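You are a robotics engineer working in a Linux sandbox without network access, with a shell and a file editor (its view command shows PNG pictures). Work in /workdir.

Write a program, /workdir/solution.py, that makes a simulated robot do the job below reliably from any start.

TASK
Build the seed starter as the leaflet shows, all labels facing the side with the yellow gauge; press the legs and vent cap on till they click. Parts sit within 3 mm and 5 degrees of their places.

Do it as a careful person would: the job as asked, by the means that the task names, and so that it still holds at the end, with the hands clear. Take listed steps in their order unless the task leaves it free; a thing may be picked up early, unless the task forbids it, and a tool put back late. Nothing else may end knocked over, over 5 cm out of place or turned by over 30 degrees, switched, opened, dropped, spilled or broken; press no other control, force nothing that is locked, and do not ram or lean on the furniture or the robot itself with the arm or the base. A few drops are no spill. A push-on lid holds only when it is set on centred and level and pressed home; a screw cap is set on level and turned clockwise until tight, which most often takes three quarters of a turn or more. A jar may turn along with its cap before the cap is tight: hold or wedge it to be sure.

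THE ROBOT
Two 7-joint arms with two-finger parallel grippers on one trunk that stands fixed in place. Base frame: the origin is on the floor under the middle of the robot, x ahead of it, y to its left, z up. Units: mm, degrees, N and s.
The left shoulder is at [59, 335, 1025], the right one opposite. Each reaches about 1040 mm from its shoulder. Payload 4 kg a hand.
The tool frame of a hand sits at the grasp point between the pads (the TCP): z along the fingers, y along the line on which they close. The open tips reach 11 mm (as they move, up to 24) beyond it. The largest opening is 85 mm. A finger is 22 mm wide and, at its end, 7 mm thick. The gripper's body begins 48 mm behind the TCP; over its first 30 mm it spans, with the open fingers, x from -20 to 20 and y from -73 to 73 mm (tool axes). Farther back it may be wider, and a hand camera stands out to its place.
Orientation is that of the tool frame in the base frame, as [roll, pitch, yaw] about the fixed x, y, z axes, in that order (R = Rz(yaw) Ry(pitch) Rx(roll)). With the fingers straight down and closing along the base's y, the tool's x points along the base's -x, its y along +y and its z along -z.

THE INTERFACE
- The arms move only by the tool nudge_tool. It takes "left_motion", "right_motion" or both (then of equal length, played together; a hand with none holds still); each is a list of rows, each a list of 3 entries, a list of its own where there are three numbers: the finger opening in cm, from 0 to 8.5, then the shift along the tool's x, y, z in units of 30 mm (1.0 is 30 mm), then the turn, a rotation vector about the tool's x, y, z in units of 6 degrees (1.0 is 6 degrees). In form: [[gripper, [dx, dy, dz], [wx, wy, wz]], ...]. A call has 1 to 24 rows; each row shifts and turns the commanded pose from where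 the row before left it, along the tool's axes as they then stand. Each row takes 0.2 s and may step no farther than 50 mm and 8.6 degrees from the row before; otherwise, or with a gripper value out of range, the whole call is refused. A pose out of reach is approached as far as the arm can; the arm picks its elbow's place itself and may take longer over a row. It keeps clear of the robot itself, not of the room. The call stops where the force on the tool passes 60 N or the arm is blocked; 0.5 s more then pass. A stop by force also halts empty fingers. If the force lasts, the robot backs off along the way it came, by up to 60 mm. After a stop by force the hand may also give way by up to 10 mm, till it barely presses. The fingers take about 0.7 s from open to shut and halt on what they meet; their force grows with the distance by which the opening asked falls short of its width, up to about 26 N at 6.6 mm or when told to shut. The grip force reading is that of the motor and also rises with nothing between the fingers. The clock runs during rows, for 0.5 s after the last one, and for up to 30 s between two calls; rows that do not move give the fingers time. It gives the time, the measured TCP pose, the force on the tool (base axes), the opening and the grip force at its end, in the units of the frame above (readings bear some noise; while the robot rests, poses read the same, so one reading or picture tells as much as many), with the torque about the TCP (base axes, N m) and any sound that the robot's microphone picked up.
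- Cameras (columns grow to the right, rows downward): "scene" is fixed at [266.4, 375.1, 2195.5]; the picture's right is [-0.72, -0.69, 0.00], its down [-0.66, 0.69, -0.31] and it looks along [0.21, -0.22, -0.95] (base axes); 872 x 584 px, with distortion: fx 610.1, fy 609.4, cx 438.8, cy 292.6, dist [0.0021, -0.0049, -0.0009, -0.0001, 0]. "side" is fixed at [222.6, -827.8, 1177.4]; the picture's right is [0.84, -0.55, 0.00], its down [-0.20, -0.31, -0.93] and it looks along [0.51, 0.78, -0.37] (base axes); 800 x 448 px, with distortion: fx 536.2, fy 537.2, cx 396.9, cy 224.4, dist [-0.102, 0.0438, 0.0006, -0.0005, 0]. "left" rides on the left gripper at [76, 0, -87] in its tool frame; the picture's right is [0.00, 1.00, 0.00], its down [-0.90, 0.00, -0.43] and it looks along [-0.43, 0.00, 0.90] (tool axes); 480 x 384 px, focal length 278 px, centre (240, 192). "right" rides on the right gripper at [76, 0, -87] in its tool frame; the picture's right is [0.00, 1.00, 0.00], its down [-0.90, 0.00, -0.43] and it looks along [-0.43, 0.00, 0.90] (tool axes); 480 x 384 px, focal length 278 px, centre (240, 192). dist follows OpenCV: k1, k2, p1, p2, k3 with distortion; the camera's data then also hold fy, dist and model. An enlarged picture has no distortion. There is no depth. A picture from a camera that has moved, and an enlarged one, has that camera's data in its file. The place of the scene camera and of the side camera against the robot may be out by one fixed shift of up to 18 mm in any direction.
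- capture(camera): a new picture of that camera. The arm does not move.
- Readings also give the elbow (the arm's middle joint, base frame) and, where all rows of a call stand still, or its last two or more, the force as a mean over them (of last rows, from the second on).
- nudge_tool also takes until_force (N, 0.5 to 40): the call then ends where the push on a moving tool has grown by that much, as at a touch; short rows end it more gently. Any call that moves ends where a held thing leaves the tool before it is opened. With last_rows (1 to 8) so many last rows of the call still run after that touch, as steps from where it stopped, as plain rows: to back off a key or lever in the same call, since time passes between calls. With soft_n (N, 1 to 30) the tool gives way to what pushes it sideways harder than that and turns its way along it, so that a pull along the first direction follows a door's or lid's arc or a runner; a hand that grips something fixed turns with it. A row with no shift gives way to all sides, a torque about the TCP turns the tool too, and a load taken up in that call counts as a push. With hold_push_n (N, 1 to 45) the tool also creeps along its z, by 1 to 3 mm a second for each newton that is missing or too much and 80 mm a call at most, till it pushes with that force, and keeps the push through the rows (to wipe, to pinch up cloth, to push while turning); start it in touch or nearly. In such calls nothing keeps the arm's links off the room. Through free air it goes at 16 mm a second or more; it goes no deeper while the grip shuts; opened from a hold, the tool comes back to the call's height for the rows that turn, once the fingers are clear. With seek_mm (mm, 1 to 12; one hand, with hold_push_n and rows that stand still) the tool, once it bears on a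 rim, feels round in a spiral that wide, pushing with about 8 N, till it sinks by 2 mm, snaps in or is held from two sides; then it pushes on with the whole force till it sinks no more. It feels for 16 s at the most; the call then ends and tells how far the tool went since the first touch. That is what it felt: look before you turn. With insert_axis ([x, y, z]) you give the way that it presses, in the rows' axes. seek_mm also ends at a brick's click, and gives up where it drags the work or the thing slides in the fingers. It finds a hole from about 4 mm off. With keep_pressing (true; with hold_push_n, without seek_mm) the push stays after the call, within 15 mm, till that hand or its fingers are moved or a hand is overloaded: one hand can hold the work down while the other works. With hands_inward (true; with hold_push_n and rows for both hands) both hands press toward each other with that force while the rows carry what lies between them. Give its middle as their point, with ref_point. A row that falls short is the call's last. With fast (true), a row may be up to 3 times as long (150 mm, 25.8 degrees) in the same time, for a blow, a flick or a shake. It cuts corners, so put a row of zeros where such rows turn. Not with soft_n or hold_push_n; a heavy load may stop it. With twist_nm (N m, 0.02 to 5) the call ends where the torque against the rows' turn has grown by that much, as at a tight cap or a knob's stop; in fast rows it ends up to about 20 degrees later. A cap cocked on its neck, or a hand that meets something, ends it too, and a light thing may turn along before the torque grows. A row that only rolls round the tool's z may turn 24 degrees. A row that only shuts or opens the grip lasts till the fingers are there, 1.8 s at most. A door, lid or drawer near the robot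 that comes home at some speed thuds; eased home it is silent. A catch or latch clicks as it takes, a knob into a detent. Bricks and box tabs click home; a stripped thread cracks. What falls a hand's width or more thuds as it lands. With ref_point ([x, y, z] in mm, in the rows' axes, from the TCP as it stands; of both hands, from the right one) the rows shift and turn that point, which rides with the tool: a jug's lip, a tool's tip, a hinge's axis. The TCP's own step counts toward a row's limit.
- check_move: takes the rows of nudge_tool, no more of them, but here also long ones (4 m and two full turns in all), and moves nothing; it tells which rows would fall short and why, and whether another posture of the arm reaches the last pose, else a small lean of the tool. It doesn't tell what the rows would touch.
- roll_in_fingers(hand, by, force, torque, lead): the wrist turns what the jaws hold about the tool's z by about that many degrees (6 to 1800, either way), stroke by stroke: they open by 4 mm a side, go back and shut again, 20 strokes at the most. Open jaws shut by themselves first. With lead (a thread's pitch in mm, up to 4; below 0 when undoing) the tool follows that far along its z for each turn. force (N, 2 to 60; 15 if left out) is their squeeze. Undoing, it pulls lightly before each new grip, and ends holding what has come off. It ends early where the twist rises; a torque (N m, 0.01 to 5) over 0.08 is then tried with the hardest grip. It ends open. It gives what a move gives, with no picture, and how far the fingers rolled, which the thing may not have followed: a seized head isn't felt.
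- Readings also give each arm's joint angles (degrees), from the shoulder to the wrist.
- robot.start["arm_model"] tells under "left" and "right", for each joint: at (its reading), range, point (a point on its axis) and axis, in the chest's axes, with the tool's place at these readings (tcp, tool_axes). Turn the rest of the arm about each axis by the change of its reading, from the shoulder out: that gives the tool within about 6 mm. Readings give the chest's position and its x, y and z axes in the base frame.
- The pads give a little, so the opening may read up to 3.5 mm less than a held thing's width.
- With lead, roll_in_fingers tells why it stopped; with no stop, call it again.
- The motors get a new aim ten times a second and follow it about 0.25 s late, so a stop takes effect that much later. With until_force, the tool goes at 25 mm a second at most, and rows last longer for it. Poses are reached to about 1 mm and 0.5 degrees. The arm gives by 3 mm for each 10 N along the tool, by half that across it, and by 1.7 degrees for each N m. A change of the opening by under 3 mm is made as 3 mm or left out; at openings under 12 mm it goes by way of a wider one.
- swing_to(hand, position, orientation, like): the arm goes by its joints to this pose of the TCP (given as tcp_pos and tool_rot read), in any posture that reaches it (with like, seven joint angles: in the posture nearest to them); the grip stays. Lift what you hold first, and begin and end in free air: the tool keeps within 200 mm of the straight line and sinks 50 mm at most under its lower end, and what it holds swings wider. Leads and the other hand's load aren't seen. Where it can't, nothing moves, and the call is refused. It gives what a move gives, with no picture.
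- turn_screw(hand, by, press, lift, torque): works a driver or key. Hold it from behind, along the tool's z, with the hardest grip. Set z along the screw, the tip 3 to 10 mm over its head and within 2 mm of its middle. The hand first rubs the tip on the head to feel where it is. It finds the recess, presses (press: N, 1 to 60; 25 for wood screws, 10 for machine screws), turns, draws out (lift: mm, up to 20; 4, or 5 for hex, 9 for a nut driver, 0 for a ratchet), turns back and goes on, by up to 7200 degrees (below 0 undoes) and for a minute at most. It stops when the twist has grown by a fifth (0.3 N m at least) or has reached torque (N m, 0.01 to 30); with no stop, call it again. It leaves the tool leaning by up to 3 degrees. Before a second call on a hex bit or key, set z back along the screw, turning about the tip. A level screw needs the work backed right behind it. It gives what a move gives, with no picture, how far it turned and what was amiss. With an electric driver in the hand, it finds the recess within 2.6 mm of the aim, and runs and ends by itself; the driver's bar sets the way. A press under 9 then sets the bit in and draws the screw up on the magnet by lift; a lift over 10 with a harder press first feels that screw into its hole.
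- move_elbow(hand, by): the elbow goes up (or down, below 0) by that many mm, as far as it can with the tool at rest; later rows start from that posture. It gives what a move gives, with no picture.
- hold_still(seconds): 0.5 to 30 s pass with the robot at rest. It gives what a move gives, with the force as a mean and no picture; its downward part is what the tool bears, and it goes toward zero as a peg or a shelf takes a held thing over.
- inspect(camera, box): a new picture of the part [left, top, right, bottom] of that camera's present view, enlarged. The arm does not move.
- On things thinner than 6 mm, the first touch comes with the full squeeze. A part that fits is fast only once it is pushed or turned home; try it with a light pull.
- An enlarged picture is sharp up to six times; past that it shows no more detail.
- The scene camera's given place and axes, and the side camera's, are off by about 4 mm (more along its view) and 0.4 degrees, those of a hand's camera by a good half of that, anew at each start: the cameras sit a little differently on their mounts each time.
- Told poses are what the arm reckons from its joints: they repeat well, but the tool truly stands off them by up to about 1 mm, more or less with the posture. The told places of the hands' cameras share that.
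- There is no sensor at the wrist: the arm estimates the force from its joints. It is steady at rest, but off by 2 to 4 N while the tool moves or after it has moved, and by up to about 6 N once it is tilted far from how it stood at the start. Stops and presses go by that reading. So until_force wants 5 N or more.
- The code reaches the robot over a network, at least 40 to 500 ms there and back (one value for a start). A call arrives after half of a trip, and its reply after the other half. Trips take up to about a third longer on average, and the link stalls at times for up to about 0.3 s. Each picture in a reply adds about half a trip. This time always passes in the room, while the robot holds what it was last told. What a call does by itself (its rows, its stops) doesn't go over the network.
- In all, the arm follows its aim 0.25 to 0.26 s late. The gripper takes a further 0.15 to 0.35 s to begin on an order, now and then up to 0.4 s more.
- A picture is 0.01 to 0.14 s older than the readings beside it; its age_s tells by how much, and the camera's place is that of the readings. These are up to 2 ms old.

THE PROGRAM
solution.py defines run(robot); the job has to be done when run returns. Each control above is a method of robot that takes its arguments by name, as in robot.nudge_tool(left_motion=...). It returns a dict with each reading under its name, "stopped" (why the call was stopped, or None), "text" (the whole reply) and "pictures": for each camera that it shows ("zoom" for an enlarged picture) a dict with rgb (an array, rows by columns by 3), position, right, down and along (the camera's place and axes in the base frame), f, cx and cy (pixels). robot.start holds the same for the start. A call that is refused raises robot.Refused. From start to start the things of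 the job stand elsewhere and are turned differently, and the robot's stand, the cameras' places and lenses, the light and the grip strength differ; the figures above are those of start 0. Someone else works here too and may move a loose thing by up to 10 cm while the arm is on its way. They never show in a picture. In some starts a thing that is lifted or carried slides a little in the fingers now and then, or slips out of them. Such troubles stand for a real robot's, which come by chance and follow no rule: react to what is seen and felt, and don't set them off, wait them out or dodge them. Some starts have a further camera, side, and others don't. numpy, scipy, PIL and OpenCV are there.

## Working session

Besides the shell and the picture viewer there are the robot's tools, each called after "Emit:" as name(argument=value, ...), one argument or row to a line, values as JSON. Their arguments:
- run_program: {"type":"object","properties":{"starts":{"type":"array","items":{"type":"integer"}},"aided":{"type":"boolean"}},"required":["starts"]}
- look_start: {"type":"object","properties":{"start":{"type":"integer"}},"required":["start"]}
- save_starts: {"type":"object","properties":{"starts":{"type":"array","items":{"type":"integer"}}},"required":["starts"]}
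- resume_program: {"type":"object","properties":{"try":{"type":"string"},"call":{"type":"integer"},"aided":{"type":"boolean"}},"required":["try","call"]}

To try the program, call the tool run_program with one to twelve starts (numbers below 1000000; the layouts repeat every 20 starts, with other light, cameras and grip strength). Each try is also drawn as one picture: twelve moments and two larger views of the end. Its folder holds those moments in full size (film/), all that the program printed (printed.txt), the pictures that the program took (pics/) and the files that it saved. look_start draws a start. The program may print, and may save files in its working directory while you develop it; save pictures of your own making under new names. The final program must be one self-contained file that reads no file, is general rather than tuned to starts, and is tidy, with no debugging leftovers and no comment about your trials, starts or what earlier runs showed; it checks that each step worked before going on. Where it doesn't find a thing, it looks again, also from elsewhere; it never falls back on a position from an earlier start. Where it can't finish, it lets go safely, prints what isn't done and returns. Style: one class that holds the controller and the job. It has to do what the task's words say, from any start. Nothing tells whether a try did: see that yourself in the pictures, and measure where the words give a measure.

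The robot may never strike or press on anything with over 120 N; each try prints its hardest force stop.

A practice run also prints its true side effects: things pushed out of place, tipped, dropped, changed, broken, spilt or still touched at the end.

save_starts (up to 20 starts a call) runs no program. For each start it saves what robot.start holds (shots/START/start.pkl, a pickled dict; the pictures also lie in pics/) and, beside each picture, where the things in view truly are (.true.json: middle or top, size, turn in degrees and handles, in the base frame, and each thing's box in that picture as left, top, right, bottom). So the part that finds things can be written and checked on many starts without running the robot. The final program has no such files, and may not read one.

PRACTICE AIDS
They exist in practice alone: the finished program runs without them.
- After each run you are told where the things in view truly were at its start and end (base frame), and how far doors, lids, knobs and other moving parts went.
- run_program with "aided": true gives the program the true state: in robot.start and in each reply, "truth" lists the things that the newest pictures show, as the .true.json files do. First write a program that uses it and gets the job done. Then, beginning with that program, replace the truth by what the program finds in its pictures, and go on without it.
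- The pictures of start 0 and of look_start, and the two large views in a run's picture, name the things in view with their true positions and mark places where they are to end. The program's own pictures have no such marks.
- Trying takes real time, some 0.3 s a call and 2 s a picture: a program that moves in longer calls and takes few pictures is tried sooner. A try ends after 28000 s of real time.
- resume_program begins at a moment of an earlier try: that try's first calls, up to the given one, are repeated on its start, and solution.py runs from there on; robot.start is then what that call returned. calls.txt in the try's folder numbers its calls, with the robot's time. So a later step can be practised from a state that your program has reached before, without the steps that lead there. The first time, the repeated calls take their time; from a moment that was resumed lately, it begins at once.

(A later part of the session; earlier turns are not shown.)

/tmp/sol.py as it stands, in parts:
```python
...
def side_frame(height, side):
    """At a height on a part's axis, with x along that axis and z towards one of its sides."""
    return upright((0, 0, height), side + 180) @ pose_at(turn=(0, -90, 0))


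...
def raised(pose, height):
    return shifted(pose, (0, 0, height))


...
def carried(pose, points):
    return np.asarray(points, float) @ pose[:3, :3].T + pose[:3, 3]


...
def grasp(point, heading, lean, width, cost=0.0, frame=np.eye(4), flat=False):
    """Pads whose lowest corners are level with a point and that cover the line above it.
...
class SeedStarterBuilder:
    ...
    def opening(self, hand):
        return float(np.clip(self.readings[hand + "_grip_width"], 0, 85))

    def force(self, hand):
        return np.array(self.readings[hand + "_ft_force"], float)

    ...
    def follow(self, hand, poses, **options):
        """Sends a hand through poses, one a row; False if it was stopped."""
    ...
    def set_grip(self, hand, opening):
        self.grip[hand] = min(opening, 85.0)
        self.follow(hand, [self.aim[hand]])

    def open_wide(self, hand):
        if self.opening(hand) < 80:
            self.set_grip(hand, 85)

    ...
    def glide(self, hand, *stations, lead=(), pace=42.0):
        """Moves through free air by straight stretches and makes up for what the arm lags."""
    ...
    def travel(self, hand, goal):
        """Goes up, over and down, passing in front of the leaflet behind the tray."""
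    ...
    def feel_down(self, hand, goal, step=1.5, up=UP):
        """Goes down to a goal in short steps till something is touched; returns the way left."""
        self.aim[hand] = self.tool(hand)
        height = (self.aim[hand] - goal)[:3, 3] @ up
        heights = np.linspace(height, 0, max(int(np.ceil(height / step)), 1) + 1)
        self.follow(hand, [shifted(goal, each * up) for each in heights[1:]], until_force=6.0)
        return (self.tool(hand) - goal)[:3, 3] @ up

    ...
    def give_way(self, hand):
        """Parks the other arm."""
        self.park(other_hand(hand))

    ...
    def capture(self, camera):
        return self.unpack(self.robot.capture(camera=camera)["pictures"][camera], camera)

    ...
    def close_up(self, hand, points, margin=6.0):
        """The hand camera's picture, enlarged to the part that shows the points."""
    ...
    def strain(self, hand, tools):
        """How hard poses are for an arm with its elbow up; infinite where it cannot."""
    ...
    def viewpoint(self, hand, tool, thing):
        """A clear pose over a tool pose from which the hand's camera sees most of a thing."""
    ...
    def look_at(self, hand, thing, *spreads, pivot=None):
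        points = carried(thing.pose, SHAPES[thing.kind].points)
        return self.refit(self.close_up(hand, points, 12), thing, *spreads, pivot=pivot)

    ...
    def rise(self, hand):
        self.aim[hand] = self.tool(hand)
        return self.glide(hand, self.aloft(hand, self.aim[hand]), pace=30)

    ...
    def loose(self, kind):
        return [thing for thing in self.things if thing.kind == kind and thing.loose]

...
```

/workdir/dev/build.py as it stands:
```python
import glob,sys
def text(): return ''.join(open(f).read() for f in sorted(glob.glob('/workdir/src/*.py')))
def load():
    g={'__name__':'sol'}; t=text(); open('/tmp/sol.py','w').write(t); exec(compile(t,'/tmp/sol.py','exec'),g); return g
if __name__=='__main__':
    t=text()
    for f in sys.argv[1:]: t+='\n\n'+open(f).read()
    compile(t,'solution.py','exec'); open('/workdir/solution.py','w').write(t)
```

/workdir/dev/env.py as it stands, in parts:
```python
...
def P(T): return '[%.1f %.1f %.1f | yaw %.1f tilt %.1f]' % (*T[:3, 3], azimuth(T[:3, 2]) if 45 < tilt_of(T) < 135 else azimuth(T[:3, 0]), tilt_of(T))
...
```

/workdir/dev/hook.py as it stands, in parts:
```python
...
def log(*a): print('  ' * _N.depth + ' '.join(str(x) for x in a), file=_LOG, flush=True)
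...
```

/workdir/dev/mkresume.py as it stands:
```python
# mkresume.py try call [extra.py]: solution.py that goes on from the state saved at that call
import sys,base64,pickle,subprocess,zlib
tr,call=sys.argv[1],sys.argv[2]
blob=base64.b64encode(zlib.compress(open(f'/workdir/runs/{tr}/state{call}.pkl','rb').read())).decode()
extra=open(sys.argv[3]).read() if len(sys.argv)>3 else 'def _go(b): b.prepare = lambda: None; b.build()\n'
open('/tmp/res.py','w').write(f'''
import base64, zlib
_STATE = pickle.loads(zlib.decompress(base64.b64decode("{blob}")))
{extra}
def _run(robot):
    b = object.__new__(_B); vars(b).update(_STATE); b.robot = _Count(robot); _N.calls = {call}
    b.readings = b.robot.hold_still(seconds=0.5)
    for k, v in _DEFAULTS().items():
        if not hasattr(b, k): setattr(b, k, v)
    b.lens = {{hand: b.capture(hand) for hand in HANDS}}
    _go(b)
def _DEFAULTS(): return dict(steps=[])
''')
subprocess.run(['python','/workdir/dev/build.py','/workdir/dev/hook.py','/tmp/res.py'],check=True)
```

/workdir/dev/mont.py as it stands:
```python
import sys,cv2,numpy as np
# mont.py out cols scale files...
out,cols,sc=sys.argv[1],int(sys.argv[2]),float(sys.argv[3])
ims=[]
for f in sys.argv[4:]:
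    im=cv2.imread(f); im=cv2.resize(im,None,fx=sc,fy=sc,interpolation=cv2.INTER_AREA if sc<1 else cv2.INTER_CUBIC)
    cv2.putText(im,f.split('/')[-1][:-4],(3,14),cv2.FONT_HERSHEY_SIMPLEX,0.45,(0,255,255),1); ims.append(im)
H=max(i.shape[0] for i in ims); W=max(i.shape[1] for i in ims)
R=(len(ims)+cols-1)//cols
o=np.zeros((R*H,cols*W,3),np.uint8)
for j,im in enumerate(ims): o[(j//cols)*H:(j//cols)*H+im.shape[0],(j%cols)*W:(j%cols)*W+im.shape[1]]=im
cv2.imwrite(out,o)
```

```bash
cd /workdir && grep -n -B14 -A60 "left the tool" runs/020_start9/log.txt | awk '/pick red/{f=1} f' | head -75 | cut -c1-190; ls runs/ | awk -F_ '{print $1}' | uniq -c | tail -8
```

```text
361-  > pick red label[453.7 -241.3 745.8 | yaw -7.4 tilt 0.0] plan(right cost 0.1 lean 0 w 2.2 play 16 drop 0) [553.6 80.2 771.8 | yaw -0.0 tilt 0.0] @381 t=784
362-    f108 rack 0.80 [445.3 -296.8 740.6 | yaw -7.4 tilt 0.3] d [-1.4 -0.3  0.9] [ 0.3 -0.   0.5]
363-    f109 red label 0.97 [454.0 -241.3 745.8 | yaw -7.7 tilt 1.0] d [ 2.  -1.3  0.1] [ 0.6  0.9 -0.3]
364-    > feel_down right [452.6 -240.4 826.5 | yaw 82.6 tilt 180.0] 4 [-0.  0.  1.] @390 t=802
365-    < feel_down -0.08
366-      miss before [-0.64  0.3 ] after [ 0.76 -0.4 ] rot [ 0.01  0.1  -0.04] F [ 0.4 -1.7 -0.8] w 18.2
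367-      held w 1.9 F [-0.4 -1.6 -0.6]
368:    STOP stopped in row 5 (right hand): the held thing left the tool; the commanded pose is now the measured one
369-    GLIDE right to [453.2 -240.7 922.1 | yaw 82.7 tilt 179.6] at [453.8 -240.5 915.1 | yaw 82.7 tilt 179.7] F [-1.  -1.5  1.3] j [-22.3, 30.4, -50.6, 105.0, 27.8, 57.4, 42.9] time_s: 806
370-    FAIL lifting the red label
371-  > recover @393 t=807
372-  < recover False
373-  > look_round [ 454.05 -240.23  759.76] 200 1 @396 t=810
374-  < look_round (rec)
375-  > examine red label [ 448.3  -240.31  769.87] @399 t=817
376-    > look_round [ 448.3  -240.31  769.87] 80.30 3 @399 t=817
377-      NOTE left hand out of reach, approached as far as the arm can: row 10 (row 10: the arm would meet the other arm; short by 20.0 mm and 1.0 degrees)
378-      NOTE left hand out of reach, approached as far as the arm can: row 1 (row 1: the arm would meet the other arm; short by 12.0 mm and 1.0 degrees)
379-      NOTE left hand out of reach, approached as far as the arm can: row 1 (row 1: the arm would meet the other arm; short by 12.0 mm and 1.0 degrees)
380-      GLIDE left to [317.5 -275.4 891.5 | yaw 15.0 tilt 130.0] at [303.9 -198.6 904.0 | yaw 18.4 tilt 133.9] F [-0.4  1.3 -0.7] j [-90.4, -52.4, -169.8, 69.3, 38.8, 73.6, -117.6] time_s:
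381-    < look_round (rec,rec,rec)
382-    > identify (rec,rec,rec) red label [ 448.3  -240.31  769.87] @410 t=847
383-    < identify red label[453.0 -241.8 747.0 | yaw -8.4 tilt 0.6]
384-    IDENT red label @410 ('[453.0 -241.8 747.0 | yaw -8.4 tilt 0.6]', 0.99)
385-  > examine red label [550.63  -4.   796.72] @410 t=847
386-    > look_round [550.63  -4.   796.72] 80.30 3 @410 t=847
387-      NOTE left hand out of reach, approached as far as the arm can: row 17 (row 17: the arm would meet the robot's body; short by 13.0 mm and 7.0 degrees)
388-      NOTE left hand out of reach, approached as far as the arm can: row 1 (row 1: the arm would meet the robot's body; short by 3.0 mm and 2.0 degrees)
389-      NOTE left hand out of reach, approached as far as the arm can: row 1 (row 1: the arm would meet the robot's body; short by 3.0 mm and 2.0 degrees)
390-      GLIDE left to [433.4 -71.7 918.3 | yaw 30.0 tilt 130.0] at [478.8 -7.0 918.2 | yaw -12.5 tilt 130.0] F [-3.1  0.  -0.7] j [-86.5, -40.4, -121.8, 123.4, -168.2, 9.2, 124.4] time_s: 
391-    < look_round (rec,rec,rec)
392-    > identify (rec,rec,rec) red label [550.63  -4.   796.72] @421 t=869
393-    IDENT red label @421 None
394-  > survey @421 t=869
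395-  < survey <4>
396-      tray [515.1 18.9 739.8 | yaw -0.0 tilt 0.0] mid [515.1  18.9 754.8] fixed 1.0
397-      peg [564.6 -82.5 739.8 | yaw -0.0 tilt 0.0] mid [564.6 -82.5 746.3] fixed 1.0
398-      peg [565.5 122.4 739.8 | yaw -0.0 tilt 0.0] mid [565.5 122.4 746.3] fixed 1.0
399-      peg [466.1 -82.2 739.8 | yaw -0.0 tilt 0.0] mid [466.1 -82.2 746.3] fixed 1.0
400-      peg [465.4 121.9 739.8 | yaw -0.0 tilt 0.0] mid [465.4 121.9 746.3] fixed 1.0
401-      deck [516.6 20.1 783.8 | yaw 0.3 tilt 0.0] mid [516.6  20.1 790.3] fixed 0.86
402-      dome [770.7 371.0 738.7 | yaw 130.5 tilt 0.3] mid [770.5 371.2 793.2] loose 0.77
403-      block [362.7 -280.3 739.9 | yaw -0.1 tilt 0.1] mid [ 362.7 -280.3  747.1] loose 0.92
404-      rack [445.3 -296.9 739.8 | yaw -7.4 tilt 0.0] mid [ 445.3 -296.9  754.8] loose 0.85
405-      pot [480.3 79.1 743.8 | yaw 0.3 tilt 0.0] mid [480.3  79.1 774.3] fixed 0.82
406-      pot [480.7 -39.8 743.8 | yaw 0.3 tilt 0.0] mid [480.7 -39.8 774.3] fixed 0.8
407-      pot [553.5 -39.4 743.8 | yaw 0.2 tilt 0.0] mid [553.5 -39.4 774.3] fixed 0.77
408-      pot [480.5 19.4 743.8 | yaw 0.1 tilt 0.0] mid [480.5  19.4 774.3] fixed 0.74
409-      pot [553.6 80.2 743.8 | yaw -0.0 tilt 0.0] mid [553.6  80.2 774.3] fixed 0.67
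410-      cap [722.9 163.2 740.0 | yaw 0.2 tilt 0.2] mid [722.9 163.3 748. ] loose 1.0
411-      leg [565.8 122.1 743.8 | yaw -0.0 tilt 0.0] mid [565.8 122.1 768.8] fixed 0.98
412-      leg [466.5 -81.6 743.8 | yaw -0.0 tilt 0.0] mid [466.5 -81.6 768.8] fixed 0.85
413-      leg [465.4 122.0 743.8 | yaw -0.0 tilt 0.0] mid [465.4 122.  768.8] fixed 0.84
414-      blue label [433.2 -391.1 745.8 | yaw -7.4 tilt 0.0] mid [ 433.2 -391.1  785.8] loose 1.0
415-      yellow label [438.0 -353.5 745.8 | yaw -7.4 tilt 0.0] mid [ 438.  -353.5  785.8] loose 1.0
416-      red label [442.9 -315.8 745.8 | yaw -7.4 tilt 0.0] mid [ 442.9 -315.8  785.8] loose 1.0
417-      blue label [447.8 -278.1 745.8 | yaw -7.4 tilt 0.0] mid [ 447.8 -278.1  785.8] loose 1.0
418-      yellow label [457.5 -202.7 745.8 | yaw -7.4 tilt 0.0] mid [ 457.5 -202.7  785.8] loose 1.0
419-      leg [566.1 -82.1 743.8 | yaw -0.0 tilt 0.0] mid [566.1 -82.1 768.8] fixed 0.94
420-      pot [553.3 20.3 743.8 | yaw 0.2 tilt 0.0] mid [553.3  20.3 774.3] fixed 0.99
421-  > read_rack @429 t=886
422-    f110 rack 0.74 [446.2 -297.8 738.8 | yaw -7.4 tilt 0.1] d [ 0.9 -0.8 -1. ] [-0.   0.1 -0.1]
423-    f111 blue label 1.00 [433.2 -391.6 745.8 | yaw -7.3 tilt 1.7] d [ 0.4  0.2 -0. ] [0.3 1.7 0.1]
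424-    f112 yellow label 1.00 [438.2 -353.9 745.8 | yaw -7.2 tilt 1.7] d [ 0.4  0.1 -0. ] [0.4 1.6 0.2]
425-    f113 red label 0.93 [443.9 -316.7 745.7 | yaw -7.5 tilt 0.8] d [ 0.7 -0.2 -0.1] [ 0.   0.8 -0.1]
426-    f114 blue label 0.98 [449.1 -278.9 745.7 | yaw -7.4 tilt 0.9] d [ 1. -0. -0.] [ 0.1  0.9 -0. ]
427-    f115 red label 0.94 [453.5 -241.0 745.8 | yaw -7.8 tilt 0.8] d [-0.7  0.5  0.1] [-0.3 -0.8 -0.3]
428-    f116 yellow label 1.00 [457.9 -203.8 745.7 | yaw -7.0 tilt 1.5] d [ 0.4 -0.2 -0. ] [-0.2  1.5  0.4]
      1 013
      1 014
      4 015
      8 016
      1 017
      1 018
      1 019
     12 020
```

```bash
cd /workdir && cat src/45_survey.py | sed -n 1,253p
```

```text
    def recognise(self, pictures, kind, spot):
        """A thing of this kind at a spot of the table, with the score of its outlines."""
        x, y, yaw = spot
        if kind == "leg":
            guesses = [lying((x, y, self.table + 8), yaw + turn, 50) for turn in (90, -90)]
        else:
            guesses = [upright((x, y, self.table + (13 if kind == "deck" else 0)), yaw)]
        pose, score = max((self.fit(pictures, kind, guess, spread_of(kind)) for guess in guesses),
                          key=lambda found: found[1])
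        if kind == "pot":
            pose = self.along_slot(pictures, pose)
        return part(kind, pose, score=score)

    def along_slot(self, pictures, pose):
        """A pot's pose, turned so that its dark slot lies along its y axis."""
        line = np.c_[np.zeros(8), [-9, -8, -7, -6, 6, 7, 8, 9], np.full(8, 57.0)]

        def lightness(turned):
            points = carried(turned, line)
            return sum(np.log(self.sample(picture, self.project(picture, points)[0][None])
                              + 8).mean() for picture in pictures
                       if self.in_sight(picture, carried(pose, [(0, 0, 57)]))[0])
        return min((pose, pose @ upright((0, 0, 0), 90)), key=lightness)

    def standing(self):
        """All known things that are in no hand."""
        held = [load.thing for load in self.load.values() if load]
        return [thing for thing in self.things if not any(thing is each for each in held)]

    def screens(self, thing):
        """What may hide a thing from a camera; of the dome only the chimney does."""
        return [(other.pose, SHAPES[other.kind].boxes[-1 if other.kind == "dome" else 0:])
                for other in self.things
                if other is not thing and np.linalg.norm(other.pose - thing.pose) < 300]

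    def views(self, hands, point, distance):
        """Hands with poses and their strain, clear of all things, that look at a point."""
        tools = np.array([tool_pose(point, heading, lean) @ pose_at(
            -carried(CAMERA_MOUNT, (0, -0.15 * distance, distance)))
            for heading in range(-180, 180, 15) for lean in (0, 12, 25, 38, 50)])
        return [(hand, tool, cost) for hand in hands
                for cost, tool in zip(self.strain(hand, tools), tools)
                if cost < 3 and self.aloft(hand, tool)[2, 3] < tool[2, 3] + 5]

    def look_from(self, hand, tool, points):
        """Takes an empty hand to a pose and gives its picture of some points."""
        self.give_way(hand)
        self.grip[hand] = 85.0
        self.travel(hand, tool)
        return self.close_up(hand, points, 0)

    def sight_tray(self, hand):
        """Pictures of the tray from several sides, each with the pegs and their pixels."""
        arm = azimuth(self.tray.pose[:3, 3] - self.shoulder[hand])
        pegs = np.array([(x, y, 13.6) for x, y in PEG_PLACES])
        sightings = []
        for turn, lean in ((0, 25), (-55, 25), (-100, 0), (55, 25), (100, 0)):
            guess = self.tray.pose
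            options = self.views([hand], guess[:3, 3], 285)
            self.require(options, "reaching over the tray")
            _, tool, _ = min(options, key=lambda option: option[2] + (
                (self.heading(hand, option[1]) - arm - turn) / 15) ** 2
                + ((180 - tilt_of(option[1]) - lean) / 20) ** 2)
            picture = self.look_from(hand, tool, carried(guess, ring(250, 0)))
            spots = self.spot([picture], np.tile(guess[:2, 3], 2) + (-200, -240, 200, 240),
                              ["tray"])["tray"]
            if not spots:
                continue
            pose = self.recognise([picture], "tray", spots[0]).pose
            pose, score = self.fit([picture], "tray", pose, (2, 2, 5, 0.4, 0.4, 1))
            if pose[:3, 0] @ guess[:3, 0] < 0:
                pose = pose @ upright((0, 0, 0), 180)
            if score > 0.6:
                self.tray.pose = upright(pose[:3, 3], turn_of(pose)[2])
                seen = pegs[self.in_sight(picture, carried(pose, pegs))]
                sightings.append((picture, seen, self.project(picture, carried(pose, seen))[0]))
        self.require(len(sightings) > 2, "finding the tray")
        self.note_white([each[0] for each in sightings])
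        return sightings

    def sight_pads(self, pictures):
        """A hand camera's view of its own pads, with points on them and their pixels."""
        views = [Record(**{**vars(picture), "pose": CAMERA_MOUNT, "told": CAMERA_MOUNT,
                           "screens": [(np.eye(4), SHAPES["pads"].boxes)]}) for picture in pictures]
        pose, score = self.fit(views, "pads", np.eye(4), (2.5, 2.5, 2.5, 0.2, 0.2, 0.4), np.eye(4))
        self.require(score > 0.4, "seeing the fingers")
        points = np.array(list(product((-10, 10), (-43, 43), [7])))
        return views[0], points, self.project(views[0], carried(pose, points))[0]

    def calibrate(self):
        """Finds the tray's pose, the table's height and how each hand's camera sits."""
        trays = {hand: self.sight_tray(hand) for hand in HANDS}
        pads = [self.sight_pads([each[0] for each in trays[hand]]) for hand in HANDS]

        def miss(picture, points, pixels):
            picture.pose = picture.told @ self.camera_error[picture.camera]
            return self.project(picture, points)[0] - pixels

        def misses(values):
            self.table = values[2]
            self.tray.pose = upright(values[:3], values[3])
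            errors = values[4:].reshape(2, 2, 3)
            self.camera_error.update(zip(HANDS, (pose_at(*error) for error in errors)))
            found = [errors / [[2.3], [0.25]]] + [miss(*each) / 0.4 for each in pads]
            for picture, pegs, pixels in trays["left"] + trays["right"]:
                # The arm's own error shifts a whole picture, which tells less than its shape.
                off = miss(picture, carried(self.tray.pose, pegs), pixels)
                found.append((off - 0.7 * off.mean(0)) / 0.5)
            return np.concatenate([each.ravel() for each in found])
        first = np.r_[self.tray.pose[:3, 3], turn_of(self.tray.pose)[2], np.zeros(12)]
        misses(least_squares(misses, first, loss="soft_l1").x)

    def gauge_side(self, pictures, tray):
        """The tray's pose, turned so that the yellow gauge lies towards its -x."""
        def yellowness(pose):
            middle = carried(pose, (-100, 0, 0))
            view = self.top_view(pictures, np.tile(middle[:2], 2) + (-25, -25, 25, 25),
                                 self.table + 25)
            return np.nansum(np.maximum(view[..., 1] - view[..., 2] - 0.6, 0))
        return max((tray, tray @ upright((0, 0, 0), 180)), key=yellowness)

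    def bench(self):
        """The part of the table that the job takes up."""
        return np.tile(self.tray.pose[:2, 3], 2) + (-260, -660, 400, 660)

    def scene_pictures(self):
        """The scene camera's view of the bench in enlarged pieces."""
        for hand in HANDS:
            self.park(hand)
        whole = self.capture("scene")
        area = self.bench()
        grid = np.array([(x, y, self.table) for x in np.linspace(*area[::2], 12)
                         for y in np.linspace(*area[1::2], 24)])
        pixels, depth = self.project(whole, grid[self.in_sight(whole, grid)])
        size = np.array(whole.rgb.shape[1::-1])
        tile = size * min(whole.focal[0] / np.median(depth), 1.0)
        low, high = np.maximum(pixels.min(0) - 8, 0), np.minimum(pixels.max(0) + 8, size)
        counts = np.maximum(np.ceil((high - low - tile) / (0.92 * tile)), 0).astype(int) + 1
        corners = [np.minimum(corner, size - tile)
                   for corner in product(*map(np.linspace, low, high - tile, counts))]
        return [self.enlarge("scene", corner, corner + tile) for corner in corners
                if ((pixels > corner) & (pixels < corner + tile)).all(1).sum() > 2]

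    def find_tray(self):
        """Locates the tray and makes all three cameras agree about it."""
        for hand in HANDS:
            self.park(hand)
        whole = self.capture("scene")
        area = (250, -500, 1050, 500)
        spots = self.spot([whole], area, ["tray"])["tray"]
        for point in product((550, 750), (-150, 150), [self.table]):
            spots = spots or self.spot(self.look_round(point, 300, 1), area, ["tray"])["tray"]
        self.require(spots, "finding the tray")
        seen = upright((*spots[0][:2], self.table), wrapped(2 * spots[0][2]) / 2)
        self.tray = part("tray", seen, loose=False)
        self.things = [self.tray]
        self.calibrate()
        for hand in HANDS:
            self.park(hand)
        pixels, _ = self.project(whole, carried(seen, oblong(140, 180, 0)))
        close = [self.enlarge("scene", np.maximum(pixels.min(0), 0), pixels.max(0))]
        for spread in ((7, 7, 12, 0.3, 0.3, 3), (1, 1, 8, 0.2, 0.2, 0.5)):
            seen, _ = self.fit(close, "tray", seen, spread)
        self.camera_error["scene"] = self.tray.pose @ inverse(seen)
        close[0].pose = self.camera_error["scene"] @ close[0].told
        self.tray.pose = self.gauge_side(close, self.tray.pose)
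        self.note_white(close)

    def note_white(self, pictures):
        """Notes how the table round the tray shows in a camera, as a standard for colours."""
        area = np.tile(self.tray.pose[:2, 3], 2) + (-190, -280, 150, 280)
        self.white[pictures[0].camera] = self.table_colour(
            self.top_view(pictures, area, self.table))

    def has_room(self, thing):
        """Whether a thing's core is clear of all other known things."""
        corners = SHAPES[thing.kind].corners.reshape(-1, 3)
        core = 0.5 * (corners + corners.mean(0))
        return self.gap(carried(thing.pose, [*core, core.mean(0)]), self.standing()).min() > 0

    def take_stock(self, pictures, area, kinds):
        """Adds the loose things that the pictures show and that are not known yet."""
        for kind, spots in self.spot(pictures, area, kinds).items():
            missing = self.missing(kind)
            found = [self.recognise(pictures, kind, spot) for spot in spots if missing]
            for thing in sorted(found, key=lambda thing: -thing.score):
                if missing and thing.score > SIGHTS[kind].sure and self.has_room(thing):
                    self.things.append(thing)
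                    missing -= 1

    def missing(self, kind):
        return COUNTS[kind] - sum(thing.kind == kind for thing in self.things)

    def forget(self, thing):
        """Takes a thing off the list, and with the rack the labels in it."""
        self.things = [other for other in self.things
                       if other is not thing and not (thing.kind == "rack" and other.slot)]
        self.trail[thing.kind] = thing

    def survey(self):
        """Finds the loose things with the scene camera and forgets those that are gone."""
        pictures = self.scene_pictures()
        for thing in self.standing():
            if thing.loose and thing.kind in SIGHTS and not thing.stray:
                pose, score = self.fit(pictures, thing.kind, thing.pose, spread_of(thing.kind),
                                       screens=self.screens(thing))
                if score < SIGHTS[thing.kind].sure:
                    self.forget(thing)
                elif np.linalg.norm(pose - thing.pose) > 2.2 * spread_of(thing.kind)[0]:
                    thing.pose, thing.exact = pose, False
        self.take_stock(pictures, self.bench(), [kind for kind in SIGHTS if kind != "tray"])
        return pictures

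    def read_rack(self):
        """Looks at the rack and notes which label stands in which of its slots."""
        if self.missing("rack"):
            return
        rack = self.loose("rack")[0]

        def awkwardness(hand, tool, cost):
            slant = np.degrees(np.arcsin((tool @ CAMERA_MOUNT)[:3, 2] @ rack.pose[:3, 0]))
            return cost + ((abs(slant) - 30) / 8) ** 2 + 4 * (tool[:3, 1] @ rack.pose[:3, 0]) ** 2
        options = self.views(HANDS, carried(rack.pose, (0, 0, 50)), 270)
        if not options:
            return
        hand, tool, _ = min(options, key=lambda option: awkwardness(*option))
        picture = self.look_from(hand, tool, carried(rack.pose, skin([box(33, 126, 0, 95)], 500)))
        if not self.refit(picture, rack, (5, 7, 0.5, 0.2, 0.2, 2)):
            self.forget(rack)
            return
        self.things = [thing for thing in self.things if not thing.slot]
        self.fill_rack(rack)
        for place in RACK_PLACES:
            foot = rack.pose @ pose_at((0, place, RACK_FLOOR))
            face = carried(foot, list(product([0], (-7, -6, 6, 7), (50, 60, 70))))
            red, green, blue = np.median(np.log(self.sample(
                picture, self.project(picture, face)[0][None]) + 8)[0], axis=0)
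            tints = red - green - 0.5, green - blue - 0.55, blue - red - 0.2
            kind = LABEL_ORDER[np.argmax(tints)]
            _, score = self.fit([picture], kind, foot, (1.5, 2, 0.5, 1, 2, 2),
                                screens=[(rack.pose, SHAPES["rack"].boxes)])
            if score > 0.5 and self.missing(kind) and self.gap(
                    carried(foot, [(0, 0, 60)]), self.standing())[0] > 8:
                self.things.append(part(kind, foot, exact=True, slot=place))

    def fill_rack(self, rack):
        """Labels in the rack go by their slots, since they lean till they are gripped."""
        rack.pose = upright((*middle_of(rack)[:2], self.table),
                            wrapped(2 * azimuth(rack.pose[:3, 0])) / 2)
        for label in self.things:
            if label.slot:
                label.pose = rack.pose @ pose_at((0, label.slot, RACK_FLOOR))
```

```bash
cd /workdir && cat > dev/x_flat.py <<'E'
def _go(b):
    b.barred = []
    thing = [t for t in b.loose('red label') if not t.slot][0]; hand = 'left'
    b.give_way(hand)
    def T():
        tr = _N.truth or []; tr = tr.get('things', []) if isinstance(tr, dict) else tr
        return ' '.join('%s %s y%s t%s' % (t['name'], t['centre'], t['yaw'], t['tilt']) for t in tr if 'label' in t['name'].lower() and t['centre'][1] > 300)
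    k = 0
    for lean, play, lift, shut in [(0, 6, 0, 0), (0, 6, 0.9, 0), (0, 6, 0.9, 15), (0, 6, 1.6, 0), (20, 6, 0.9, 0), (30, 6, 0, 0), (45, 6, 0, 0), (45, 6, 0.9, 0), (10, 6, 0.9, 0), (0, 16, 2, 0)]:
        k += 1
        side = min((0, 180), key=lambda s: -(thing.pose @ side_frame(30, s))[2, 2])
        opts = [grasp((0, 0, 1.1), h, lean, 18, 0, side_frame(30, side), True) for h in (0, 180)]
        g = min(opts, key=lambda g: b.strain(hand, thing.pose @ g.tool))
        b.open_wide(hand); b.travel(hand, b.viewpoint(hand, thing.pose @ g.tool, thing))
        ok = b.look_at(hand, thing, (4, 4, .3, .5, .5, 4), (10, 10, .3, .5, .5, 15))
        log('LOOK', ok, P(thing.pose), T())
        tool = thing.pose @ g.tool
        tool = raised(tool, b.table + 2.2 - carried(thing.pose @ side_frame(30, side), (0, 0, 1.1))[2])
        b.set_grip(hand, 18 + play); b.glide(hand, raised(tool, 8), pace=30)
        b.feel_down(hand, raised(tool, -8), 0.6)
        z0 = b.tool(hand)[2, 3]; F0 = b.force(hand)
        if lift: b.follow(hand, [raised(b.tool(hand), 3), raised(b.tool(hand), 3), raised(b.tool(hand), lift), raised(b.tool(hand), lift)])
        z1 = b.tool(hand)[2, 3]
        cv2.imwrite('x%da.jpg' % k, b.close_up(hand, carried(b.tool(hand), [(0, 0, 20)]), 25).rgb[:, :, ::-1])
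        b.set_grip(hand, shut); w = b.opening(hand); F = b.force(hand); z2 = b.tool(hand)[2, 3]
        cv2.imwrite('x%db.jpg' % k, b.close_up(hand, carried(b.tool(hand), [(0, 0, 20)]), 25).rgb[:, :, ::-1])
        here = b.tool(hand); b.glide(hand, raised(here, 15), pace=10); w2 = b.opening(hand)
        b.capture(hand)
        log('RESULT', (lean, play, lift, shut), 'nominal %.1f touch %.1f %.1f %.1f' % (tool[2, 3], z0, z1, z2), F0, F, 'w', w, w2, T())
        if w2 > 14: b.glide(hand, raised(here, 1), pace=10)
        b.set_grip(hand, 30); b.rise(hand)
E
python dev/mkresume.py 020_start19 495 dev/x_flat.py; sed -n 463,470p runs/020_start19/log.txt | cut -c1-150; python - <<'E'
import sys; sys.path.insert(0,'/workdir/dev')
from env import *
s=pickle.load(open('/workdir/runs/020_start19/state495.pkl','rb'))
for t in s['things']:
    if 'label' in t.kind: print(t.kind,P(t.pose),t.loose,t.slot,t.stray)
E
```

```text
> install red label[679.6 129.3 771.9 | yaw -0.0 tilt 0.0] @495 t=1080
  FAIL finding a red label that can be taken
  > recover @495 t=1080
  < recover False
  > survey @495 t=1080
  < survey <4>
      tray [715.6 69.3 739.9 | yaw -0.0 tilt 0.0] mid [715.6  69.3 754.9] fixed 1.0
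      peg [765.2 -32.1 739.9 | yaw -0.0 tilt 0.0] mid [765.2 -32.1 746.4] fixed 1.0
blue label [668.1 -316.3 745.9 | yaw -1.0 tilt 0.0] True -95 False
yellow label [668.8 -278.3 745.9 | yaw -1.0 tilt 0.0] True -57 False
red label [752.2 126.3 771.9 | yaw 0.2 tilt 0.0] False None False
blue label [751.5 5.4 771.9 | yaw -0.1 tilt 0.0] False None False
yellow label [754.6 68.0 771.9 | yaw -0.3 tilt 0.0] False None False
red label [591.3 508.8 740.1 | yaw -91.5 tilt 89.3] True None True
```

Emit:
resume_program(
  try="020_start19",
  call=495,
  aided=true,
)

```text
start 19: the program ran to its end; ended at 1321 s after 145 calls; force stops 0; side effects: none; picture: runs/021_start19/film.png
truly, at the start (base frame, mm): pot deck middle [816.0, -246.0, 760.0], turned -97.0 degrees; sown pot middle [624.0, 444.0, 770.0], turned -126.0 degrees; sown pot middle [544.0, 569.0, 770.0], turned -120.0 degrees; sown pot middle [557.0, -25.0, 770.0], turned -157.0 degrees; sown pot middle [669.0, 321.0, 770.0], turned -53.0 degrees; sown pot middle [550.0, 254.0, 770.0], turned 77.0 degrees; sown pot middle [717.0, 587.0, 770.0], turned 13.0 degrees; red pot label middle [672.0, -239.0, 786.0], turned -93.0 degrees; yellow pot label middle [677.0, -125.0, 786.0], turned -93.0 degrees; blue pot label middle [674.0, -201.0, 786.0], turned -93.0 degrees; red pot label middle [676.0, -163.0, 786.0], turned -93.0 degrees; yellow pot label middle [671.0, -277.0, 786.0], turned -93.0 degrees; blue pot label middle [669.0, -315.0, 786.0], turned -93.0 degrees; humidity dome middle [812.0, 371.0, 794.0], turned 88.0 degrees; deck leg middle [742.0, -447.0, 748.0], turned 169.0 degrees; deck leg middle [554.0, -97.0, 748.0], turned -139.0 degrees
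truly, at the end (base frame, mm): pot deck middle [716.0, 68.0, 791.0], turned -90.0 degrees; sown pot middle [681.0, 128.0, 774.0], turned 90.0 degrees; sown pot middle [681.0, 69.0, 774.0], turned 90.0 degrees; sown pot middle [753.0, 68.0, 774.0], turned 90.0 degrees; sown pot middle [752.0, 127.0, 774.0], turned -90.0 degrees; sown pot middle [751.0, 7.0, 774.0], turned 90.0 degrees; sown pot middle [681.0, 8.0, 774.0], turned -90.0 degrees; red pot label middle [752.0, 126.0, 812.0], turned -90.0 degrees; yellow pot label middle [753.0, 67.0, 812.0], turned -90.0 degrees; blue pot label middle [751.0, 6.0, 812.0], turned -90.0 degrees; red pot label middle [590.0, 469.0, 741.0], turned -1.0 degrees; yellow pot label middle [669.0, -277.0, 786.0], turned -91.0 degrees; blue pot label middle [668.0, -315.0, 786.0], turned -91.0 degrees; humidity dome middle [812.0, 371.0, 794.0], turned 88.0 degrees; deck leg middle [766.0, -33.0, 769.0], turned -29.0 degrees; deck leg middle [667.0, 171.0, 769.0], turned -178.0 degrees
[ WARN:0@774.014] global loadsave.cpp:1063 imwrite_ Unsupported depth image for selected encoder is fallbacked to CV_8U.
```

```bash
cd /workdir; grep -E "RESULT|LOOK|STOP|Trace|Error" runs/021_start19/log.txt | cut -c1-220; ls runs/021_start19/x*.jpg | wc -l; python dev/mont.py /tmp/m.jpg 4 0.75 runs/021_start19/x{1,2,3,6,7,10}{a,b}.jpg
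```

```text
LOOK True [591.5 509.1 740.2 | yaw -91.5 tilt 89.3] red pot label [590.0, 469.0, 741.0] y-1.0 t90
RESULT (0, 6, 0, 0) nominal 765.4 touch 768.2 768.2 768.2 [-0.1  0.2  2.2] [0.3 0.3 1.5] w 0.0 0.0 red pot label [590.0, 469.0, 741.0] y-1.0 t90
LOOK True [591.0 509.2 740.3 | yaw -91.4 tilt 89.3] red pot label [590.0, 469.0, 741.0] y-1.0 t90
RESULT (0, 6, 0.9, 0) nominal 765.4 touch 768.1 769.2 769.3 [ 0.3 -0.5  2.1] [ 0.1 -0.5  1.6] w 0.0 0.0 red pot label [590.0, 469.0, 741.0] y-1.0 t90
LOOK True [591.2 509.3 740.4 | yaw -91.4 tilt 89.3] red pot label [590.0, 469.0, 741.0] y-1.0 t90
RESULT (0, 6, 0.9, 15) nominal 765.4 touch 767.9 769.1 769.1 [-0.1 -1.1  2.1] [0.6 0.2 0.3] w 14.4 14.4 red pot label [590.0, 469.0, 741.0] y-1.0 t90
LOOK True [591.3 509.3 740.4 | yaw -91.5 tilt 89.3] red pot label [590.0, 469.0, 741.0] y-1.0 t90
RESULT (0, 6, 1.6, 0) nominal 765.4 touch 768.2 769.5 769.6 [-0.6 -0.8  1.8] [-0.2  0.6  0.5] w 0.0 0.0 red pot label [590.0, 469.0, 741.0] y-1.0 t90
LOOK True [590.6 509.1 740.6 | yaw -91.4 tilt 89.5] red pot label [590.0, 469.0, 741.0] y-1.0 t90
RESULT (20, 6, 0.9, 0) nominal 767.5 touch 770.1 770.4 770.5 [-0.3 -1.3  1.3] [ 0.1 -0.6 -0.1] w 0.0 0.0 red pot label [590.0, 469.0, 741.0] y-1.0 t90
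LOOK True [591.1 508.9 740.6 | yaw -91.4 tilt 89.5] red pot label [590.0, 469.0, 741.0] y-1.0 t90
RESULT (30, 6, 0, 0) nominal 767.4 touch 770.1 770.1 770.1 [ 0.3 -1.2  0.5] [ 0.5 -1.4 -0.3] w 0.0 0.0 red pot label [590.0, 469.0, 741.0] y-1.0 t90
LOOK True [591.2 509.0 740.7 | yaw -91.4 tilt 89.5] red pot label [590.0, 469.0, 741.0] y-1.0 t90
RESULT (45, 6, 0, 0) nominal 765.9 touch 768.7 768.7 768.8 [-0.2 -2.   0.6] [-0.2 -1.5  0. ] w 0.0 0.0 red pot label [590.0, 469.0, 741.0] y-1.0 t90
LOOK True [591.2 509.0 740.7 | yaw -91.5 tilt 89.4] red pot label [590.0, 469.0, 741.0] y-1.0 t90
RESULT (45, 6, 0.9, 0) nominal 765.9 touch 768.7 769.2 769.2 [ 0.2 -1.4  1.1] [-0.4 -1.1 -0.4] w 0.0 0.0 red pot label [590.0, 469.0, 741.0] y-1.0 t90
LOOK True [591.2 509.2 740.7 | yaw -91.5 tilt 89.4] red pot label [590.0, 469.0, 741.0] y-1.0 t90
RESULT (10, 6, 0.9, 0) nominal 766.9 touch 769.5 770.3 770.5 [ 0.3 -0.1  0.9] [ 0.8 -0.1  0.7] w 0.0 0.0 red pot label [590.0, 469.0, 741.0] y-1.0 t90
LOOK True [591.5 509.1 740.8 | yaw -91.4 tilt 89.4] red pot label [590.0, 469.0, 741.0] y-1.0 t90
RESULT (0, 16, 2, 0) nominal 765.5 touch 769.0 770.6 770.7 [1.  0.2 2.1] [ 0.1 -0.5 -0.5] w 0.0 0.0 red pot label [590.0, 469.0, 741.0] y-1.0 t90
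20
```

View /tmp/m.jpg

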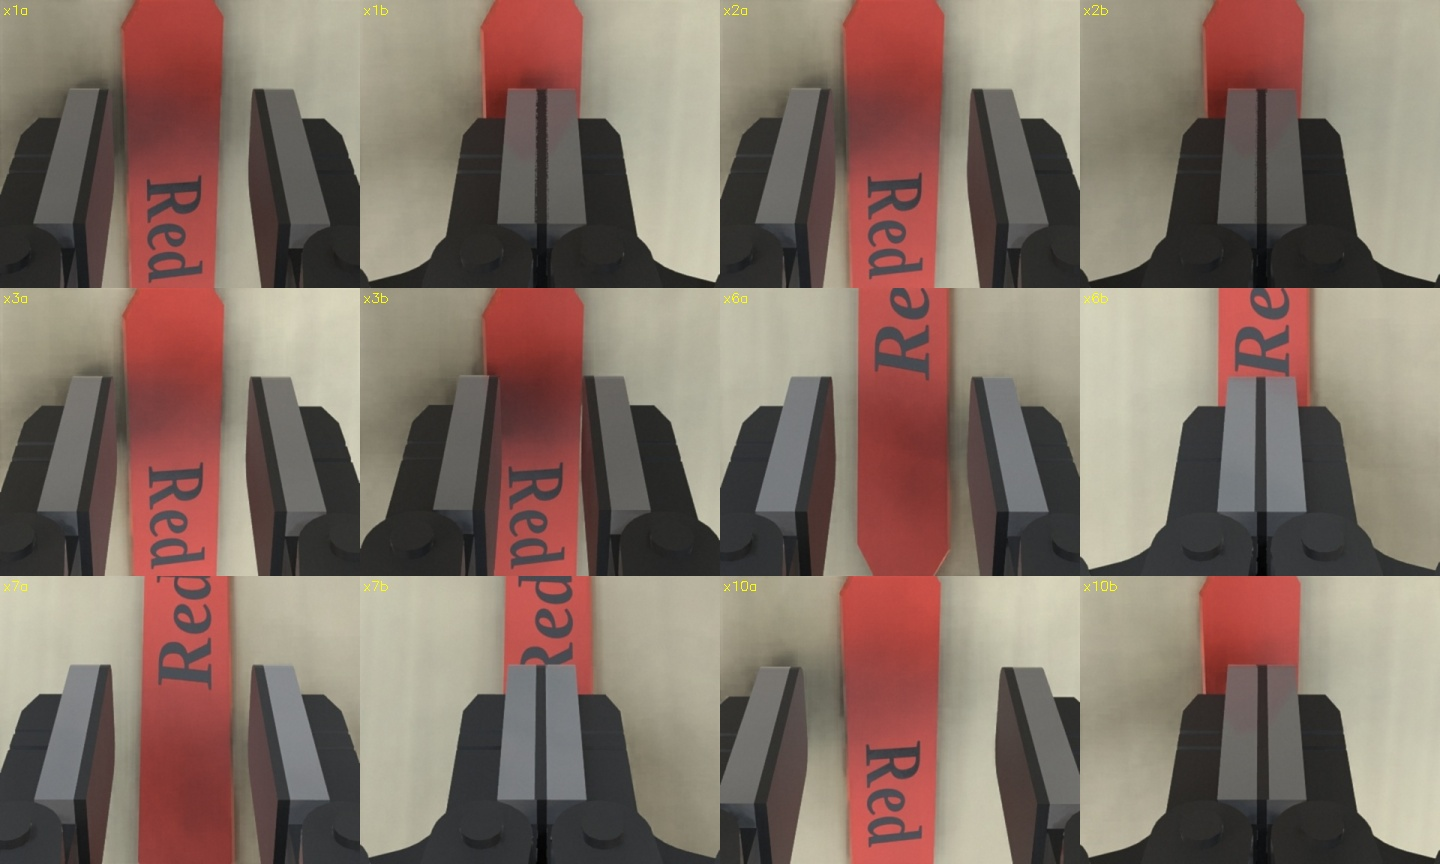

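```bash
cd /workdir && python - <<'E'
s=open('dev/x_flat.py').read()
a=s.index('[(0, 6, 0, 0)'); b=s.index(':\n        k += 1')
s=s[:a]+'[(0, 6, -2, 0), (0, 6, -3, 0), (0, 6, -4, 0), (0, 16, -3, 0), (0, 16, -4, 0), (20, 10, -3, 0), (30, 10, -4, 0), (45, 10, -3, 0), (-15, 10, -3.5, 0), (0, 10, -5.5, 0)]'+s[b:]
s=s.replace("if lift: b.follow(hand, [raised(b.tool(hand), 3), raised(b.tool(hand), 3), raised(b.tool(hand), lift), raised(b.tool(hand), lift)])","b.follow(hand, [raised(b.tool(hand), lift / 2), raised(b.tool(hand), lift)]); F0 = b.force(hand)")
open('dev/x_flat.py','w').write(s)
E
python dev/mkresume.py 020_start19 495 dev/x_flat.py
```

```text
(no output)
```

Emit:
resume_program(
  try="020_start19",
  call=495,
  aided=true,
)

```text
start 19: the program ran to its end; ended at 1328 s after 150 calls; force stops 0; side effects: none; picture: runs/022_start19/film.png
truly, at the start (base frame, mm): pot deck middle [816.0, -246.0, 760.0], turned -97.0 degrees; sown pot middle [624.0, 444.0, 770.0], turned -126.0 degrees; sown pot middle [544.0, 569.0, 770.0], turned -120.0 degrees; sown pot middle [557.0, -25.0, 770.0], turned -157.0 degrees; sown pot middle [669.0, 321.0, 770.0], turned -53.0 degrees; sown pot middle [550.0, 254.0, 770.0], turned 77.0 degrees; sown pot middle [717.0, 587.0, 770.0], turned 13.0 degrees; red pot label middle [672.0, -239.0, 786.0], turned -93.0 degrees; yellow pot label middle [677.0, -125.0, 786.0], turned -93.0 degrees; blue pot label middle [674.0, -201.0, 786.0], turned -93.0 degrees; red pot label middle [676.0, -163.0, 786.0], turned -93.0 degrees; yellow pot label middle [671.0, -277.0, 786.0], turned -93.0 degrees; blue pot label middle [669.0, -315.0, 786.0], turned -93.0 degrees; humidity dome middle [812.0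, 371.0, 794.0], turned 88.0 degrees; deck leg middle [742.0, -447.0, 748.0], turned 169.0 degrees; deck leg middle [554.0, -97.0, 748.0], turned -139.0 degrees
truly, at the end (base frame, mm): pot deck middle [716.0, 68.0, 791.0], turned -90.0 degrees; sown pot middle [681.0, 128.0, 774.0], turned 90.0 degrees; sown pot middle [681.0, 69.0, 774.0], turned 90.0 degrees; sown pot middle [753.0, 68.0, 774.0], turned 90.0 degrees; sown pot middle [752.0, 127.0, 774.0], turned -90.0 degrees; sown pot middle [751.0, 7.0, 774.0], turned 90.0 degrees; sown pot middle [681.0, 8.0, 774.0], turned -90.0 degrees; red pot label middle [752.0, 126.0, 812.0], turned -90.0 degrees; yellow pot label middle [753.0, 67.0, 812.0], turned -90.0 degrees; blue pot label middle [751.0, 6.0, 812.0], turned -90.0 degrees; red pot label middle [682.0, 384.0, 741.0], turned -46.0 degrees; yellow pot label middle [669.0, -277.0, 786.0], turned -91.0 degrees; blue pot label middle [668.0, -315.0, 786.0], turned -91.0 degrees; humidity dome middle [812.0, 371.0, 794.0], turned 88.0 degrees; deck leg middle [766.0, -33.0, 769.0], turned -29.0 degrees; deck leg middle [667.0, 171.0, 769.0], turned -178.0 degrees
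[ WARN:0@12.790] global loadsave.cpp:1063 imwrite_ Unsupported depth image for selected encoder is fallbacked to CV_8U.
```

```bash
cd /workdir && grep -E "RESULT|STOP|Trace|Error" runs/022_start19/log.txt | cut -c1-220
```

```text
RESULT (0, 6, -2, 0) nominal 765.4 touch 768.2 768.2 766.1 [ 0.  -0.8  4.4] [-0.3 -1.   0.2] w 0.0 0.0 red pot label [595.0, 468.0, 741.0] y-2.0 t90
RESULT (0, 6, -3, 0) nominal 765.4 touch 768.1 767.9 764.9 [-1.9  0.3  6.4] [ 0.9 -0.5 -0.5] w 0.0 0.0 red pot label [608.0, 466.0, 741.0] y-11.0 t90
RESULT (0, 6, -4, 0) nominal 765.4 touch 768.2 768.0 763.9 [-2.1 -0.4  7.6] [ 1.2 -0.9  0.6] w 0.0 0.0 red pot label [617.0, 464.0, 741.0] y-15.0 t90
RESULT (0, 16, -3, 0) nominal 765.4 touch 769.0 768.9 765.7 [-1.4 -0.2  5.7] [ 0.3 -1.8 -0.1] w 0.0 0.0 red pot label [622.0, 463.0, 741.0] y-16.0 t90
RESULT (0, 16, -4, 0) nominal 765.4 touch 769.1 768.9 764.8 [-1.7 -2.1  7.5] [0.3 0.1 1.6] w 0.0 0.0 red pot label [629.0, 460.0, 741.0] y-18.0 t90
RESULT (20, 10, -3, 0) nominal 767.6 touch 770.7 770.6 767.3 [-1.5 -0.5  6.4] [0.8 0.  0.5] w 0.0 0.0 red pot label [643.0, 455.0, 741.0] y-19.0 t90
RESULT (30, 10, -4, 0) nominal 767.4 touch 770.4 770.3 766.1 [-1.4 -1.8  7.5] [ 0.4 -1.   0.3] w 0.0 0.0 red pot label [660.0, 447.0, 741.0] y-36.0 t90
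RESULT (45, 10, -3, 0) nominal 765.8 touch 772.0 783.4 783.2 [ 0.1 -0.6 -0.7] [-0.2 -0.4 -0.5] w 0.0 0.0 red pot label [660.0, 447.0, 741.0] y-36.0 t90
STOP stopped in row 3 (left hand): the held thing left the tool; the commanded pose is now the measured one
RESULT (-15, 10, -3.5, 0) nominal 767.3 touch 770.5 770.4 765.8 [-1.2 -1.3  7.3] [-0.4 -0.2  0.1] w 0.0 0.0 red pot label [665.0, 444.0, 741.0] y-42.0 t90
RESULT (0, 10, -5.5, 0) nominal 765.5 touch 768.2 767.7 763.7 [-2.2 -2.4  8.2] [-0.6  0.3  1.6] w 0.0 0.0 red pot label [682.0, 384.0, 741.0] y-46.0 t90
```

```bash
cd /workdir && sed -n 1,22p runs/022_start19/log.txt | cut -c1-220; grep -n -B12 "RESULT (45" runs/022_start19/log.txt | cut -c1-220; python dev/mont.py /tmp/m.jpg 4 0.75 runs/022_start19/x{1,2,3,5,7,9}{a,b}.jpg
```

```text
f001 red label 0.93 [591.6 509.1 740.2 | yaw -91.5 tilt 89.3] d [0.3 0.4 0.1] [-0.   0.1  0.1]
LOOK True [591.6 509.1 740.2 | yaw -91.5 tilt 89.3] red pot label [590.0, 469.0, 741.0] y-1.0 t90
> feel_down left [582.2 479.7 757.4 | yaw 88.5 tilt 160.4] 0.60 @504 t=1099
< feel_down 10.80
  miss before [1.18 0.82] after [-0.02  0.82] rot [ 0.12 -0.16  0.07] F [ 0.7 -0.4  1.3] w 24.4
RESULT (0, 6, -2, 0) nominal 765.4 touch 768.2 768.2 766.1 [ 0.  -0.8  4.4] [-0.3 -1.   0.2] w 0.0 0.0 red pot label [595.0, 468.0, 741.0] y-2.0 t90
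f002 red label 0.94 [596.5 508.8 740.3 | yaw -92.1 tilt 89.3] d [ 4.5 -0.4  0.1] [ 0.   0.1 -0.7]
LOOK True [596.5 508.8 740.3 | yaw -92.1 tilt 89.3] red pot label [595.0, 468.0, 741.0] y-2.0 t90
> feel_down left [586.9 479.4 757.4 | yaw 87.9 tilt 160.5] 0.60 @518 t=1121
< feel_down 10.69
  miss before [-0.25 -0.22] after [-0.05 -0.22] rot [ 0.02  0.17 -0.29] F [-0.8  0.8  1.6] w 24.0
RESULT (0, 6, -3, 0) nominal 765.4 touch 768.1 767.9 764.9 [-1.9  0.3  6.4] [ 0.9 -0.5 -0.5] w 0.0 0.0 red pot label [608.0, 466.0, 741.0] y-11.0 t90
f003 red label 0.94 [615.9 506.4 740.1 | yaw -101.3 tilt 89.3] d [13.  -1.6 -0.1] [ 0.   0.1 -9.2]
LOOK True [615.9 506.4 740.1 | yaw -101.3 tilt 89.3] red pot label [608.0, 466.0, 741.0] y-11.0 t90
> feel_down left [601.7 479.0 757.4 | yaw 78.7 tilt 160.6] 0.60 @532 t=1143
< feel_down 10.78
  miss before [-0.47 -0.07] after [0.33 0.03] rot [-0.13  0.3   0.08] F [-0.1  0.1  1.1] w 24.4
RESULT (0, 6, -4, 0) nominal 765.4 touch 768.2 768.0 763.9 [-2.1 -0.4  7.6] [ 1.2 -0.9  0.6] w 0.0 0.0 red pot label [617.0, 464.0, 741.0] y-15.0 t90
f004 red label 0.94 [627.5 503.8 740.1 | yaw -105.0 tilt 89.3] d [ 9.1 -2.  -0. ] [ 0.   0.  -3.8]
LOOK True [627.5 503.8 740.1 | yaw -105.0 tilt 89.3] red pot label [617.0, 464.0, 741.0] y-15.0 t90
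> feel_down left [611.6 477.3 757.4 | yaw 75.0 tilt 160.7] 0.60 @546 t=1163
< feel_down 11.57
39-LOOK True [656.4 493.5 740.1 | yaw -109.4 tilt 89.3] red pot label [643.0, 455.0, 741.0] y-19.0 t90
40-> feel_down left [640.0 474.7 759.4 | yaw -120.2 tilt 144.2] 0.60 @590 t=1237
41-< feel_down 10.97
42-  miss before [-0.02 -0.26] after [-0.42  0.64] rot [0.2  0.17 0.21] F [ 0.3 -1.7  1.7] w 28.1
43-RESULT (30, 10, -4, 0) nominal 767.4 touch 770.4 770.3 766.1 [-1.4 -1.8  7.5] [ 0.4 -1.   0.3] w 0.0 0.0 red pot label [660.0, 447.0, 741.0] y-36.0 t90
44-f009 red label 0.12 [658.1 492.4 740.1 | yaw -103.6 tilt 89.3] d [ 5.5 -2.2  0. ] [-0.  -0.   5.8]
45-f010 red label 1.00 [683.8 480.4 740.0 | yaw -126.1 tilt 89.3] d [17.1 -7.6 -0.1] [  0.    0.1 -16.7]
46-LOOK True [683.8 480.4 740.0 | yaw -126.1 tilt 89.3] red pot label [660.0, 447.0, 741.0] y-36.0 t90
47-> feel_down left [665.1 469.3 757.8 | yaw -108.1 tilt 131.2] 0.60 @604 t=1258
48-  NOTE left hand out of reach, approached as far as the arm can: row 1 (row 1: joint 4, 6 at its end (1 is at the shoulder); short by 33.0 mm and 0.0 degrees)
49-< feel_down 14.15
50-  miss before [-36.85 -20.35] after [-29.25 -15.35] rot [ 0.14 -0.27  0.09] F [-0.9 -0.6 -0.9] w 28.4
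51:RESULT (45, 10, -3, 0) nominal 765.8 touch 772.0 783.4 783.2 [ 0.1 -0.6 -0.7] [-0.2 -0.4 -0.5] w 0.0 0.0 red pot label [660.0, 447.0, 741.0] y-36.0 t90
```

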